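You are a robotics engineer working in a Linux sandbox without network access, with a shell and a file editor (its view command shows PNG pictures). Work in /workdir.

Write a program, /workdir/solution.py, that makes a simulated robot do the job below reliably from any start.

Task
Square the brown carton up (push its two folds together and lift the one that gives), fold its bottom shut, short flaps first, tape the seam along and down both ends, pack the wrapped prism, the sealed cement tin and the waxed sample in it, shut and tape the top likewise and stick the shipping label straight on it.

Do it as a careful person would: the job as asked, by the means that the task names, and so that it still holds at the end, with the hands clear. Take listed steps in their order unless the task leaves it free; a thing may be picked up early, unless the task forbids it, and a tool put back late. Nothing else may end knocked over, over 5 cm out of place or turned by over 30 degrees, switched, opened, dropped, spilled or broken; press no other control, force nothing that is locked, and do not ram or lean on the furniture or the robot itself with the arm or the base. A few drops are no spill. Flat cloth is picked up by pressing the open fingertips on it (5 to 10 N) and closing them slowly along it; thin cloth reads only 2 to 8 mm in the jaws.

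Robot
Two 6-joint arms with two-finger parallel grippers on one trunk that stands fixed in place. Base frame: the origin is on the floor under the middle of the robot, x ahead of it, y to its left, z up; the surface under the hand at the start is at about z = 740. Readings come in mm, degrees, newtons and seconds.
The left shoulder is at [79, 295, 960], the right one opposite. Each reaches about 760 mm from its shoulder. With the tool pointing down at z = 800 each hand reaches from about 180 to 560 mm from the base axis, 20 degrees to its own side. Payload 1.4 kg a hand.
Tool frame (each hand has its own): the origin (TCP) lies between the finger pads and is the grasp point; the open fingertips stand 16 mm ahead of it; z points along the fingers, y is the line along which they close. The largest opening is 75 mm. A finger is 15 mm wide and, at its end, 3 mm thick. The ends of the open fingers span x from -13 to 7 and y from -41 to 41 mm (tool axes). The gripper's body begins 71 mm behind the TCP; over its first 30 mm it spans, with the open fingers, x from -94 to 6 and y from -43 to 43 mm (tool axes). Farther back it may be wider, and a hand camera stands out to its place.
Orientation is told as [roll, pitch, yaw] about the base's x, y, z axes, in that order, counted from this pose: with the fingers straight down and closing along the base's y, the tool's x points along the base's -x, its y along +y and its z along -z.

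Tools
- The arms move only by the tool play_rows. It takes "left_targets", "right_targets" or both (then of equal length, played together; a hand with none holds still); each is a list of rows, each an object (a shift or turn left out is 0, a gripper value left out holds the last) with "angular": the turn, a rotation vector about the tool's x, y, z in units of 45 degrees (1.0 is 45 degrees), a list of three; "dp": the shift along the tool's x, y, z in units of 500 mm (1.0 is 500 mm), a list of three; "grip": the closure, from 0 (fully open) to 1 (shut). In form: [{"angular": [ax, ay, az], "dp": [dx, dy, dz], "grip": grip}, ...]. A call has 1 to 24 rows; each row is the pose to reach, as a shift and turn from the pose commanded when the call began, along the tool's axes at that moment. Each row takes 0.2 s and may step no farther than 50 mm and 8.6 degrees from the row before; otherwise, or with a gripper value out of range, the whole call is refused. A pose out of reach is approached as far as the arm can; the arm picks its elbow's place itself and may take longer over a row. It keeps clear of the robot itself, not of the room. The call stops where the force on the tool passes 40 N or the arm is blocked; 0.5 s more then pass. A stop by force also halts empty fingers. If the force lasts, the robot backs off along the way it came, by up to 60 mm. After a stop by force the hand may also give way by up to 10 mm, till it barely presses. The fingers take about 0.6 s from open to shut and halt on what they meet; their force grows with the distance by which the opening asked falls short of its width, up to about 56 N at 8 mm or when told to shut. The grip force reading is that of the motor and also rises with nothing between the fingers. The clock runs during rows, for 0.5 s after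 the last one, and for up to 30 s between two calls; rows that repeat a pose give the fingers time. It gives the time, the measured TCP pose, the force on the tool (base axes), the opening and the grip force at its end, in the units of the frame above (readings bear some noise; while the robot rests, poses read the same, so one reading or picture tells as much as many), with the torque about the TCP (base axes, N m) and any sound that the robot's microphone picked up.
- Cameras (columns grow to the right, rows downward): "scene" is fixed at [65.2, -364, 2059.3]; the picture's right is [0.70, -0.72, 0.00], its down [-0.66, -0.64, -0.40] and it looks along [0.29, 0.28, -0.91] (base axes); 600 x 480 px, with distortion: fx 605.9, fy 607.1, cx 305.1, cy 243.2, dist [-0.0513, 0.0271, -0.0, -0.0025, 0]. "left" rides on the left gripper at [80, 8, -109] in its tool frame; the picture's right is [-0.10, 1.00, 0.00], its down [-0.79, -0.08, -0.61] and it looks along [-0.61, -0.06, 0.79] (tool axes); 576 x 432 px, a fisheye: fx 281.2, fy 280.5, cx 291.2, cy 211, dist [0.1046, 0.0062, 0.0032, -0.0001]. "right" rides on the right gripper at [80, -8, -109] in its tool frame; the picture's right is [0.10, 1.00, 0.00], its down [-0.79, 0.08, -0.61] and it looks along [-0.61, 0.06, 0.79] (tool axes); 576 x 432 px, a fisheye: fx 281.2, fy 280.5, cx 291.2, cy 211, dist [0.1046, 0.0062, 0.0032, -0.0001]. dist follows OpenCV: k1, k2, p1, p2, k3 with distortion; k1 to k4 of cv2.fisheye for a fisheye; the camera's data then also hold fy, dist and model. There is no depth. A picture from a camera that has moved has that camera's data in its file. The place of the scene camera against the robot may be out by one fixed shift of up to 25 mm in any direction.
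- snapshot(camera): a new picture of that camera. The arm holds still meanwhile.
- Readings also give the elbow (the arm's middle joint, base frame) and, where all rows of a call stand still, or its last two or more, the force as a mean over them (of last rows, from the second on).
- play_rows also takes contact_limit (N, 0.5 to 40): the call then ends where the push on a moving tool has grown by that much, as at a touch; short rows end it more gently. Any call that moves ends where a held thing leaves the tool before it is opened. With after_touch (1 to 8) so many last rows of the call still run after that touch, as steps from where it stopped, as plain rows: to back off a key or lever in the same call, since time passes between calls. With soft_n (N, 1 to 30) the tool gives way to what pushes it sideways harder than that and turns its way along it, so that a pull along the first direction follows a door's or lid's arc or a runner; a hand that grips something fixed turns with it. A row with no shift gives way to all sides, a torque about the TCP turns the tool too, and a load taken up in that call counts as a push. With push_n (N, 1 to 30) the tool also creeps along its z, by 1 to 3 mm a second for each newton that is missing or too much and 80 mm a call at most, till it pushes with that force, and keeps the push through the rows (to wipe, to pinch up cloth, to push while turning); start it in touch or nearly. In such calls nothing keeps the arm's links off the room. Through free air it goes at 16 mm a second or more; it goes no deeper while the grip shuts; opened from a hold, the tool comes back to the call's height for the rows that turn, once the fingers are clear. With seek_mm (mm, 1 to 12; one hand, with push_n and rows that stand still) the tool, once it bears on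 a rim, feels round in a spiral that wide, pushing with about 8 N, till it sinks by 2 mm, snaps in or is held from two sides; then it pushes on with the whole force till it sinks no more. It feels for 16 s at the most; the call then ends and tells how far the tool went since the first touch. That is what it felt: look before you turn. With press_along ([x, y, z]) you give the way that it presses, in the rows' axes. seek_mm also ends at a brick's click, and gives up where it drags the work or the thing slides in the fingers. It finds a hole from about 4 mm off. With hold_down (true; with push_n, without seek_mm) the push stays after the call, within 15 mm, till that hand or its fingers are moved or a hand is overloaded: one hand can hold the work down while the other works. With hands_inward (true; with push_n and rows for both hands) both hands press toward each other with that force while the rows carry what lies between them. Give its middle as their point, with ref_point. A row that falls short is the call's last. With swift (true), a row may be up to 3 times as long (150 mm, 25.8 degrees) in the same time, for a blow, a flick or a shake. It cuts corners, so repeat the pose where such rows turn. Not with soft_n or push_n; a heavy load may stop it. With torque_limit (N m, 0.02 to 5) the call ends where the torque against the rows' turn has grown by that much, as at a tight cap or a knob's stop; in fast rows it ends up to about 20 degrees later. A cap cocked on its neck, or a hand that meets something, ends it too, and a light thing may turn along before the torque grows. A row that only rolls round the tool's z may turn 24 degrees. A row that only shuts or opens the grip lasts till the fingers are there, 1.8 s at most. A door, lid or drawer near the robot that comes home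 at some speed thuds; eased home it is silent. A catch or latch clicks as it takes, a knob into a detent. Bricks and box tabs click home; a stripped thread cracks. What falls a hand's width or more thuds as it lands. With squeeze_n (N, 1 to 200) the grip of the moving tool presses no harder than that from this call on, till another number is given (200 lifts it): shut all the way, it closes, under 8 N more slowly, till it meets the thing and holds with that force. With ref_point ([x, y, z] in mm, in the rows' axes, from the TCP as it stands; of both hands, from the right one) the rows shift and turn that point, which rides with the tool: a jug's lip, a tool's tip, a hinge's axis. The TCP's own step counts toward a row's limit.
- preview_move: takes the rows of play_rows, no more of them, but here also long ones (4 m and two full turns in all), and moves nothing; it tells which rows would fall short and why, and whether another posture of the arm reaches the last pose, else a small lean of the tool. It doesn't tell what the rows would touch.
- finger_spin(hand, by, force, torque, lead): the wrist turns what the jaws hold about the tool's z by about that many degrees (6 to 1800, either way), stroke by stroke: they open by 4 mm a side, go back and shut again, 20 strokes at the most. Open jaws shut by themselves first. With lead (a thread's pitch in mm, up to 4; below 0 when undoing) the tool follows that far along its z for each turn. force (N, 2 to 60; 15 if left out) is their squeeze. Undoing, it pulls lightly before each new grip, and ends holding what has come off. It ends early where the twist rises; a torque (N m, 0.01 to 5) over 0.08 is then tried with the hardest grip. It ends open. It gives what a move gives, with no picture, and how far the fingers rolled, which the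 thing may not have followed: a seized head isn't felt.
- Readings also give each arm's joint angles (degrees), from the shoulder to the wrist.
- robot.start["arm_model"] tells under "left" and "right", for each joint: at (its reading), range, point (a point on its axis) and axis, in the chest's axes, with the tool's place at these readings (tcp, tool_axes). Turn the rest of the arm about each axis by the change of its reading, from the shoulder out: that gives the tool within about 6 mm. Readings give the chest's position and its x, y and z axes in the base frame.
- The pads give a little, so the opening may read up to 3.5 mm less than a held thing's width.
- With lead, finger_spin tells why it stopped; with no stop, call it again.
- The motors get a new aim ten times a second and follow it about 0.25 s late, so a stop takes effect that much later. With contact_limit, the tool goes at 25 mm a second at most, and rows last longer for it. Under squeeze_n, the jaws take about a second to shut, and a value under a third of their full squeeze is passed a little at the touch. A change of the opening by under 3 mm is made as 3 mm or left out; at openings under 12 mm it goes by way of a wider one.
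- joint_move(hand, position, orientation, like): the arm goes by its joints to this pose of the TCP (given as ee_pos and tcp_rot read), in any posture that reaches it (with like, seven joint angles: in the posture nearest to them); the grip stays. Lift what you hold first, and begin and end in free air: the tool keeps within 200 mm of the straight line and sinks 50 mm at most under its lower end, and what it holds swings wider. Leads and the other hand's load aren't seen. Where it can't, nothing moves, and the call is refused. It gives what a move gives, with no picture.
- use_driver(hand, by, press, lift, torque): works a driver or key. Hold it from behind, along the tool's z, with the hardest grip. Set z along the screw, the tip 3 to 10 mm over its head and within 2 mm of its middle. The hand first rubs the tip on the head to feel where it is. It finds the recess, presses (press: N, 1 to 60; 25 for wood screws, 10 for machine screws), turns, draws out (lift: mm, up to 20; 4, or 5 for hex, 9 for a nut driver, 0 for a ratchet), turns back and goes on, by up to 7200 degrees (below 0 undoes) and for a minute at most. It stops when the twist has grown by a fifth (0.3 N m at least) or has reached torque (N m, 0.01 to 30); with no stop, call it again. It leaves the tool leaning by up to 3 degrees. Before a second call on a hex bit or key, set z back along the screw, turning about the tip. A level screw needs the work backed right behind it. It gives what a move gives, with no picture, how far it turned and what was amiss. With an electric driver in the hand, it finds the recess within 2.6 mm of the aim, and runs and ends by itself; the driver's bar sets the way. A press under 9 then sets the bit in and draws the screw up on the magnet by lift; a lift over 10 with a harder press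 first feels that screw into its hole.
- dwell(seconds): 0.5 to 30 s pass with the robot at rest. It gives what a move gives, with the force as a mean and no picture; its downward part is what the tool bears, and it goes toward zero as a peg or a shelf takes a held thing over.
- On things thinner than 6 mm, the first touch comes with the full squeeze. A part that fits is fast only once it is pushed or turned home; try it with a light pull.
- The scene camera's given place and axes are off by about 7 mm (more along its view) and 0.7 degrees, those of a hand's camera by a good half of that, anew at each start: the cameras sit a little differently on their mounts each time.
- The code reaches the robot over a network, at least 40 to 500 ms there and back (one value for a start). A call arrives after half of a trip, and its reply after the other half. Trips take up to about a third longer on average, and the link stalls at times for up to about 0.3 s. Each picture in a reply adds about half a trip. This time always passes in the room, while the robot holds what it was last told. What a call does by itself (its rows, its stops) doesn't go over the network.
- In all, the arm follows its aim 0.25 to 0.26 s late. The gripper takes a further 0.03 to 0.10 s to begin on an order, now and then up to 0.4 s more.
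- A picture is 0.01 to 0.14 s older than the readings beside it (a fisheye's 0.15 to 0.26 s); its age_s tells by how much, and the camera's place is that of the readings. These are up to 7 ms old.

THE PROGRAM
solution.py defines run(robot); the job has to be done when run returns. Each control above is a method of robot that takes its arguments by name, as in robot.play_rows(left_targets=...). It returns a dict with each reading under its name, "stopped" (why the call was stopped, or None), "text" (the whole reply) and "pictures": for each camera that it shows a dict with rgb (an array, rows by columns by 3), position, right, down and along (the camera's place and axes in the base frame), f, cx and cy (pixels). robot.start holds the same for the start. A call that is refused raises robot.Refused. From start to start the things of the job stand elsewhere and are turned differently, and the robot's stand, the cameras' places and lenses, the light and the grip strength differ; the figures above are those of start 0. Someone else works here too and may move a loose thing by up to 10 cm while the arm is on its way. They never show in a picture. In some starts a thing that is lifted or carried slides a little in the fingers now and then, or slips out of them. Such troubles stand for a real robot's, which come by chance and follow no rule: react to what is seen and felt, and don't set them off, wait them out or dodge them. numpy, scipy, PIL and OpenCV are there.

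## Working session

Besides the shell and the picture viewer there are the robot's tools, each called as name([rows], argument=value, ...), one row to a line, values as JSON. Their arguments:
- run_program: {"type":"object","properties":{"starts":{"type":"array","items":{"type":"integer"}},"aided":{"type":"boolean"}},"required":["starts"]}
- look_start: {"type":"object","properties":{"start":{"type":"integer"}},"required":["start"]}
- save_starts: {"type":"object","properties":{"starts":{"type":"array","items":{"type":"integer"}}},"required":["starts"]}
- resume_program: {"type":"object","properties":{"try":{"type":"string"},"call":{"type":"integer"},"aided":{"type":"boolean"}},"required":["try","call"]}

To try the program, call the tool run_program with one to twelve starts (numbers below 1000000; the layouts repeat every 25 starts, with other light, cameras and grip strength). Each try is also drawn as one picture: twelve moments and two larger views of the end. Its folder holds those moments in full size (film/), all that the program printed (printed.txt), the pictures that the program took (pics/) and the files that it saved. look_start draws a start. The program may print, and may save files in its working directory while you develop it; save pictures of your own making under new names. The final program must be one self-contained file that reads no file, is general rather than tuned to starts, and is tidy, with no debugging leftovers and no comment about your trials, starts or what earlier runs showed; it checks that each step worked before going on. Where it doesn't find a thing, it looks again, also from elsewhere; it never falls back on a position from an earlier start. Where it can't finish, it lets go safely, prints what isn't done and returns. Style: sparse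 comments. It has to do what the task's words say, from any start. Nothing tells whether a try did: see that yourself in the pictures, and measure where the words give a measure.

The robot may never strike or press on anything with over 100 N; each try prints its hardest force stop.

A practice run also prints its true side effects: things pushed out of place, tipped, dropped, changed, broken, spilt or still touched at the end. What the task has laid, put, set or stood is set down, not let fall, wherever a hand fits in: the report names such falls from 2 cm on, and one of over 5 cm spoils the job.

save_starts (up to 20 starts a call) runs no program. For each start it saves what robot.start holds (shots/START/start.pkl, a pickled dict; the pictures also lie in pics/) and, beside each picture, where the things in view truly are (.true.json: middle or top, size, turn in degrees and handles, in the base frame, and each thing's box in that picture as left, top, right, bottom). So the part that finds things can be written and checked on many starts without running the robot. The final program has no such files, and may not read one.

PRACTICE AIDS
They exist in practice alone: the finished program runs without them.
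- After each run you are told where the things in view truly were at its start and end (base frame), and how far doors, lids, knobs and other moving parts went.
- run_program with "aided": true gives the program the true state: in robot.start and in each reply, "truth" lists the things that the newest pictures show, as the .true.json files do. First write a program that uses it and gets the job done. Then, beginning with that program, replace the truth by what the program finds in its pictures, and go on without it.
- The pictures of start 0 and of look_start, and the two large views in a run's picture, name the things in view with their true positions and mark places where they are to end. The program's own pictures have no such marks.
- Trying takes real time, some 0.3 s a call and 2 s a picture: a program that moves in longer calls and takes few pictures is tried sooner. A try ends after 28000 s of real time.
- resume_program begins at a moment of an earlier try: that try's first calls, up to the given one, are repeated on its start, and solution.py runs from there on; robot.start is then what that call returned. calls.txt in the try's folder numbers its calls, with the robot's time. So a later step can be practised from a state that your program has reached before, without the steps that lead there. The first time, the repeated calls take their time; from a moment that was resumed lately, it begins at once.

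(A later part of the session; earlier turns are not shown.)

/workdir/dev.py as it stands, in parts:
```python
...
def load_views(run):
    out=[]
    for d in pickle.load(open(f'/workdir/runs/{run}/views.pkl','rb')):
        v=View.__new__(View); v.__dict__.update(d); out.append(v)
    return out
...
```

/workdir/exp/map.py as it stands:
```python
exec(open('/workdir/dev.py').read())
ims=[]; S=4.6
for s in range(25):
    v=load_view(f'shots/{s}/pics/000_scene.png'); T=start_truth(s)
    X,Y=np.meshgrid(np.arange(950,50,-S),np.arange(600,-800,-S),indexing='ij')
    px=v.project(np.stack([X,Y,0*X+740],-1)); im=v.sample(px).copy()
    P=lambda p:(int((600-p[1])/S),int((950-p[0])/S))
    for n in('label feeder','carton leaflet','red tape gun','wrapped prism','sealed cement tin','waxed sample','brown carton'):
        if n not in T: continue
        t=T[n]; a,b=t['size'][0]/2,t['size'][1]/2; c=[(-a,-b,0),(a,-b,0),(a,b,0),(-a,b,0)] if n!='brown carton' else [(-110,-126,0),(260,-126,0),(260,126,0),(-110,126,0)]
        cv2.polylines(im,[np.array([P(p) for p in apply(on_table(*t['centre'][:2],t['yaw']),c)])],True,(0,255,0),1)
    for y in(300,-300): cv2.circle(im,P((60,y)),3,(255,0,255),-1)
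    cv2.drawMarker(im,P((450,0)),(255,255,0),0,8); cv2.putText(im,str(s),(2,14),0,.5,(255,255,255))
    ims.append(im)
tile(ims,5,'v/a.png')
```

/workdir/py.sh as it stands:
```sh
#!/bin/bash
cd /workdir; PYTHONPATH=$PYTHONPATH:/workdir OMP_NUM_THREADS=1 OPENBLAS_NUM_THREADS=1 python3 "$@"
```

View /workdir/v/a.png

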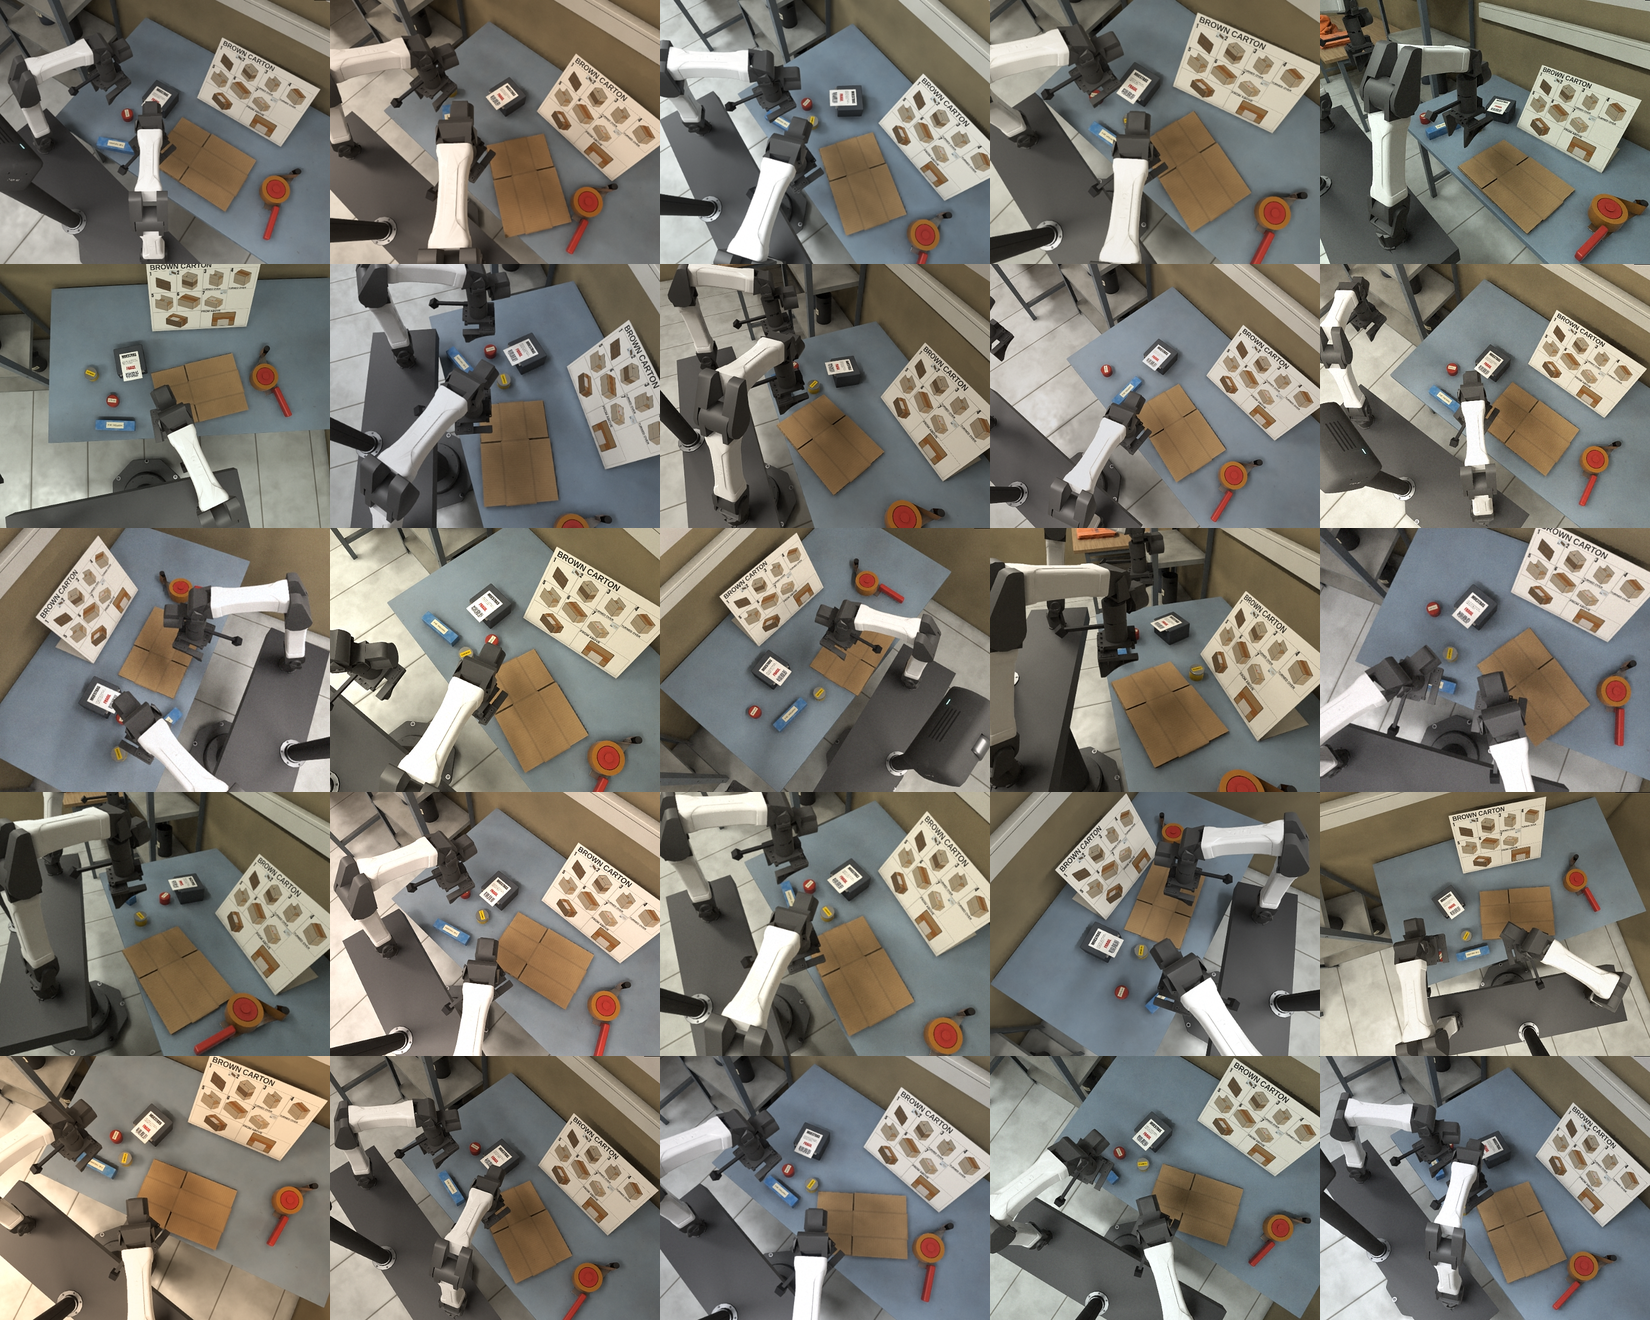

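```bash
cd /workdir && ./py.sh exp/map.py
```

```text
(no output)
```

View /workdir/v/a.png

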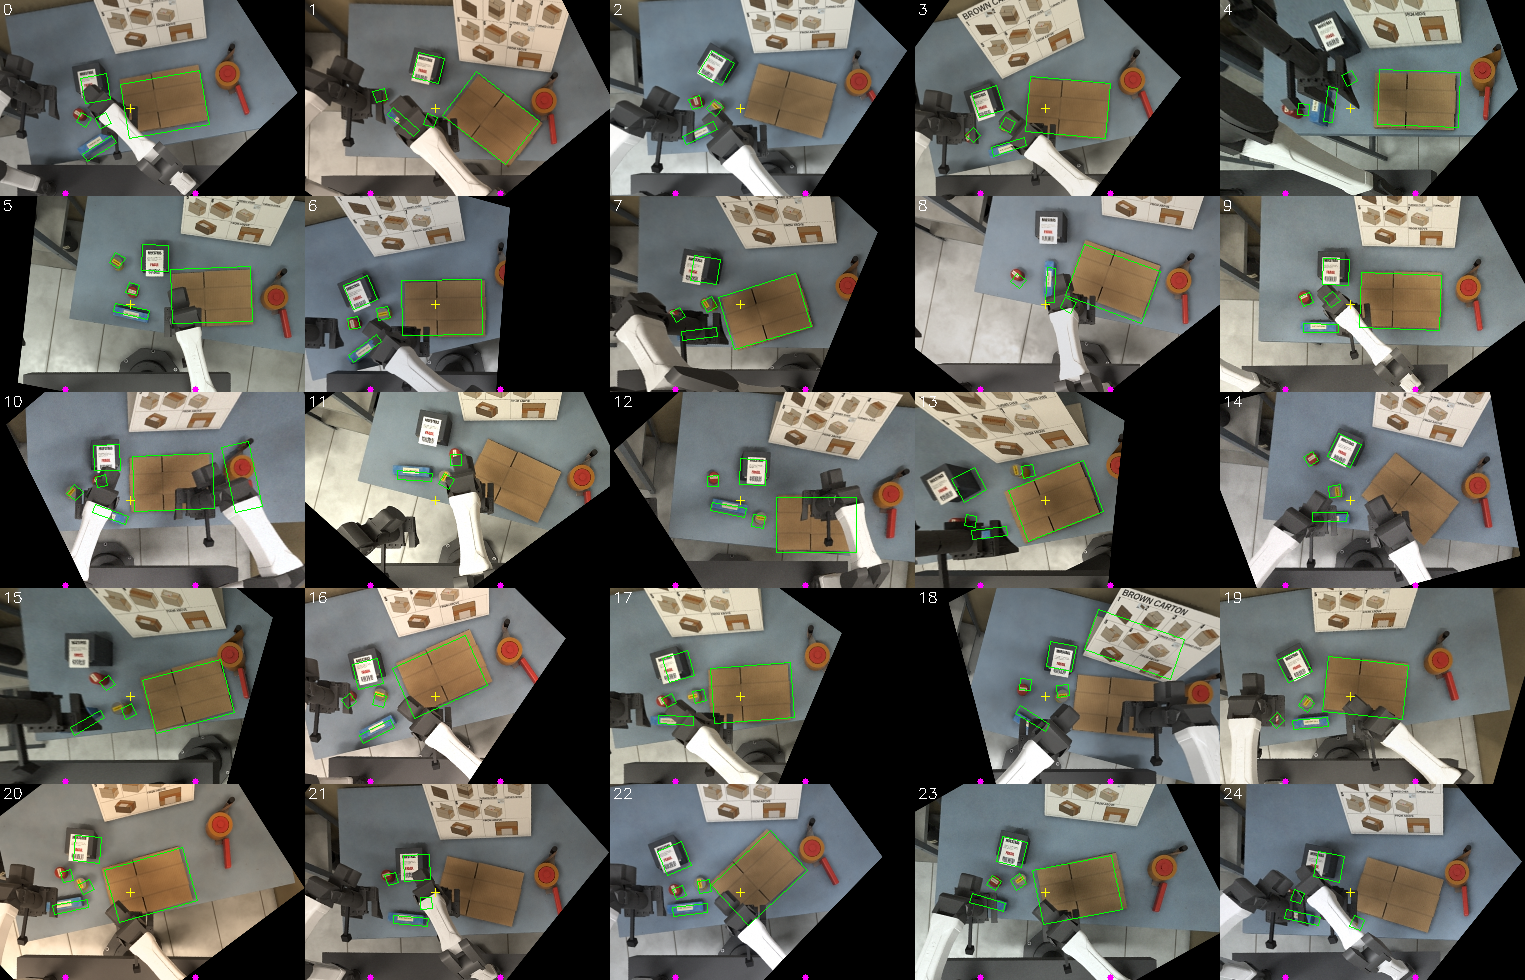

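```bash
cd /workdir && grep -n -A6 "def grasp" old/src1/72_pack.py; grep -H -A8 "opened at" runs/*/log.txt | grep -E "opened|box " | cut -c1-130 | tail -24; grep -h -E "^(wrapped|sealed|waxed).*\[\(" runs/092_start20/log.txt | cut -c1-220; cat runs/*/log.txt | grep -o -E "\['[a-z].*" | sed -E 's/[0-9.-]+/N/g' | cut -c1-150 | grep -v "^\['heard" | sort | uniq -c | sort -rn | head -14
```

```text
22:    def grasp(self, tilt, along=0.0):
23-        return place((along, 0, 11), ry(-tilt) @ axes(-UP, x=(1, 0, 0)), (-3, 0, 5))
24-
25-
26-FLOOR = -LID + 2 * CARD + 0.5
27-
28-
runs/036_start28/log.txt:opened at 18
runs/036_start28/log.txt-box [471.   39.1 796.6] yaw -95.8 spin -89.9 tip 0.4 th 135.0
runs/036_start28/log.txt-box [464.3 -26.3 818.5] yaw -95.4 spin -90.0 tip -0.2 th 85.2
runs/036_start28/log.txt-box [460.8 -17.4 815. ] yaw -81.3 spin -90.1 tip -0.4 th 71.8
runs/036_start28/log.txt-box [459.3  -8.6 816.8] yaw -81.4 spin -90.1 tip -0.1 th 77.7
runs/036_start53/log.txt:opened at 18
runs/036_start53/log.txt-box [471.   42.1 796.6] yaw -95.5 spin -90.1 tip 0.4 th 135.0
runs/036_start53/log.txt-box [464.3 -29.4 818.5] yaw -95.6 spin -89.9 tip -0.1 th 85.4
runs/036_start53/log.txt-box [448.2 -21.4 815.8] yaw -82.1 spin -90.0 tip -0.2 th 74.0
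runs/036_start53/log.txt-box [446.9 -17.  814.7] yaw -80.7 spin -90.2 tip -0.1 th 71.6
runs/037_start20/log.txt:opened at 24
runs/037_start20/log.txt-box [461.8  35.5 796.6] yaw -65.8 spin -89.9 tip 0.5 th 135.0
runs/037_start20/log.txt-box [485.5 -14.6 818.5] yaw -65.7 spin -90.1 tip -0.2 th 85.5
runs/053_start20/log.txt:opened at 18
runs/053_start20/log.txt-box [441.1   0.3 796.6] yaw -92.7 spin -90.0 tip 0.5 th 135.0
runs/053_start20/log.txt-box [438.2 -65.  818.5] yaw -92.3 spin -90.0 tip -0.2 th 85.4
wrapped prism [(19, 'left', 15, '-20 48'), (20, 'left', 8, '14 48'), (21, 'left', 15, '20 48'), (21, 'left', 0, '-11 48')]
sealed cement tin [(17, 'left', -40, '76 -8'), (17, 'left', 20, '40 -22'), (28, 'left', -40, '-66 -8'), (79, 'left', 20, '-35 -31')]
waxed sample [(24, 'left', 20, '19 -14'), (28, 'left', -40, '-76 -12'), (47, 'left', -40, '9 -25'), (73, 'left', 20, '-51 -16')]
     13 ['right hand out of reach, approached as far as the arm can: row N (row N: the arm would meet the other arm; short by N mm and N degrees)']
     10 ['the left forearm leant on something, up to N N']
     10 ['red tape gun']  [N, N, N] N N
      9 ['stops so far: N, the hardest at N N']
      8 ['stopped in row N (left hand): the held thing left the tool; the commanded pose is now the measured one']
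      5 ['sN FN/N cN', 'sN FN/N cN', 'sN FN/N cN']
      5 ['red tape gun']
      4 ['sN FN/N', 'sN FN/N', 'sN FN/N']
      4 ['left hand out of reach, approached as far as the arm can: row N (row N: the arm would meet the other arm; short by N mm and N degrees)']
      2 ['the left forearm leant on something, up to N N', 'hardest press of base, trunk or arm so far: N N']
      1 ['stops so far: N, the hardest at N N', 'stopped in row N (left hand): the force on the tool passed its limit at N N (the readings are from after the 
      1 ['stopped in row N (left hand): the force on the tool passed its limit at N N (the readings are from after the stop); the commanded pose is now the me
      1 ['right']Nbulk(rigNarm['right']Ncommand)]
      1 ['right hand out of reach, approached as far as the arm can: row N (row N: the arm would meet the other arm; short by N mm and N degrees)', 'heard: sn
```

```bash
cd /workdir && cat > exp/t2.py <<'E'
from dev import *
for r in('026_start3','053_start20','055_start20','056_start20','066_start20','075_start20'):
    V=load_views(r); o=[]
    for v in V[-16:]:
        t=v.truth
        if 'brown carton back wall' in t: o.append(f"{v.n}:{t['brown carton back wall']['now']:.1f}/{t.get('brown carton left wall',t.get('brown carton right wall',{})).get('now')}/z{t['brown carton back wall']['centre'][2]:.0f}")
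    print(r,' '.join(o[-9:]))
E
./py.sh exp/t2.py; cat exp/e12.py | cut -c1-260; grep -E "th [0-9]" runs/055_start20/log.txt | cut -c1-120
```

```text
026_start3 58:79.3/100.7/z895 61:78.2/101.8/z892 63:45.0/135.0/z851 64:45.0/135.0/z851 66:91.9/88.1/z895 68:94.8/85.2/z895 70:94.8/85.2/z895
053_start20 26:178.0/2.0/z751 29:178.0/2.0/z751 31:178.0/2.0/z751 47:178.0/None/z751 55:178.0/2.0/z761 57:177.2/2.8/z763 59:170.7/9.3/z770 66:45.0/135.0/z851 69:94.6/85.4/z895
055_start20 70:94.6/85.4/z895 76:94.0/86.0/z926 78:93.9/86.1/z948 80:91.8/88.2/z951 82:89.2/90.8/z934 84:89.2/90.8/z890 86:89.2/90.8/z881 87:89.2/90.8/z881 89:88.5/91.5/z866
056_start20 104:89.2/90.8/z866 106:89.4/90.6/z866 108:89.4/90.6/z866 112:90.5/89.5/z866 114:90.1/89.9/z866 116:90.1/89.9/z866 118:90.1/89.9/z865 120:90.9/89.1/z867 122:91.6/88.4/z866
066_start20 136:92.6/87.4/z869 138:92.6/87.4/z866 141:92.6/87.4/z868 143:92.6/87.4/z868 145:92.6/87.4/z866 148:92.6/87.4/z867 150:92.6/87.4/z868 152:92.6/87.4/z866 154:92.6/87.4/z866
075_start20 116:89.5/90.5/z866 122:89.5/90.5/z866 124:89.9/90.1/z866 126:88.0/92.0/z866 128:88.5/91.5/z866 130:88.8/91.2/z866 132:88.8/91.1/z866 136:90.4/89.6/z866
def main(rig):
    C=np.array(SAVED['C']); u=C[:3,0]
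    def tip(h,s,z,tilt,op):
        R=C[:3,:3]@ry(SIDE[h]*tilt)@axes(-UP,x=(0,-1,0))
        y=-SIDE[h]*np.sign(R[:,1]@C[:3,0])*(op/2+3)
        return place(apply(C,(s,0,z)),R,(-3,y,16))
    L=lambda s,z:tip('left',s,z,35,0); R=lambda s,z,t=30:tip('right',s,z,t,10)
    def arc(t): return R(98+150*cosd(t),150*sind(t)+3.5,30-t*.1)
    def force(t,f): return -unit(u*(220+150*cosd(t))+UP*150*sind(t))*f
    rig.run({'right':[arc(t) for t in (91,93,95)]},push={'right':[force(90,5)-UP*f for f in(3,7,10)]},rest=2); rig.look('right')
    rig.run({'left':[L(-118,3.4)]*2},push={'left':[-UP*10+u*2,-UP*0]}); rig.go('left',L(-150,60),L(-270,220),mm=25); rig.look('scene')
    A=np.arange(99,141,3); rig.run({'right':[arc(t) for t in A]},push={'right':[-u*np.interp(t,[100,140],[3,0])-UP*np.interp(t,[100,120,140],[11,7,5]) for t in A]},rest=2); rig.look('scene'); rig.look('left')
    A=np.arange(138,84,-3); rig.run({'right':[arc(t) for t in A]},push={'right':[-UP*np.interp(t,[100,140],[0,4]) for t in A]},rest=2); rig.look('scene')
    rig.go('right',shifted(arc(85),u*40+UP*40)); rig.look('scene'); rig.call('dwell',seconds=20); rig.look('scene'); mark(rig,'over',C=C)
 76 434 -65 852  yaw -92.3 sp -106.0 tip 1.0 th 86.0 | -111 -15 -30 F 1 4 -3 , 115 -25 -32 F -2 -6 -1 | 0 0 0 0
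 78 425 -64 890  yaw -90.3 sp -132.0 tip 3.0 th 86.1 | -111 -16 -30 F 0 6 -2 , 114 -24 -32 F 0 -5 -1 | 0 0 0 0
 80 421 -66 915  yaw -89.3 sp -152.8 tip 3.4 th 88.2 | -111 -15 -31 F -1 6 -2 , 113 -24 -32 F -2 -5 1 | 0 0 0 0
 82 423 -65 921  yaw -89.1 sp -170.4 tip -0.2 th 90.8 | -111 -12 -28 F -3 7 1 , 112 -22 -30 F -2 -6 -1 | 0 0 0 0
 84 427 -65 901  yaw -89.0 sp 172.0 tip -1.0 th 90.8 | -111 -12 -27 F -2 8 1 , 113 -21 -28 F -2 -5 1 | 0 0 0 0
 86 429 -64 895  yaw -89.3 sp 169.2 tip -1.3 th 90.8 | -111 -11 -27 F -2 8 1 , 114 -21 -29 F -1 -6 0 | 0 0 0 0
box [429.2 -64.1 895.6] yaw -89.3 spin 169.3 tip -1.2 th 90.8
box [432.3 -63.5 866.4] yaw -91.8 spin 180.0 tip 0.0 th 91.5
```

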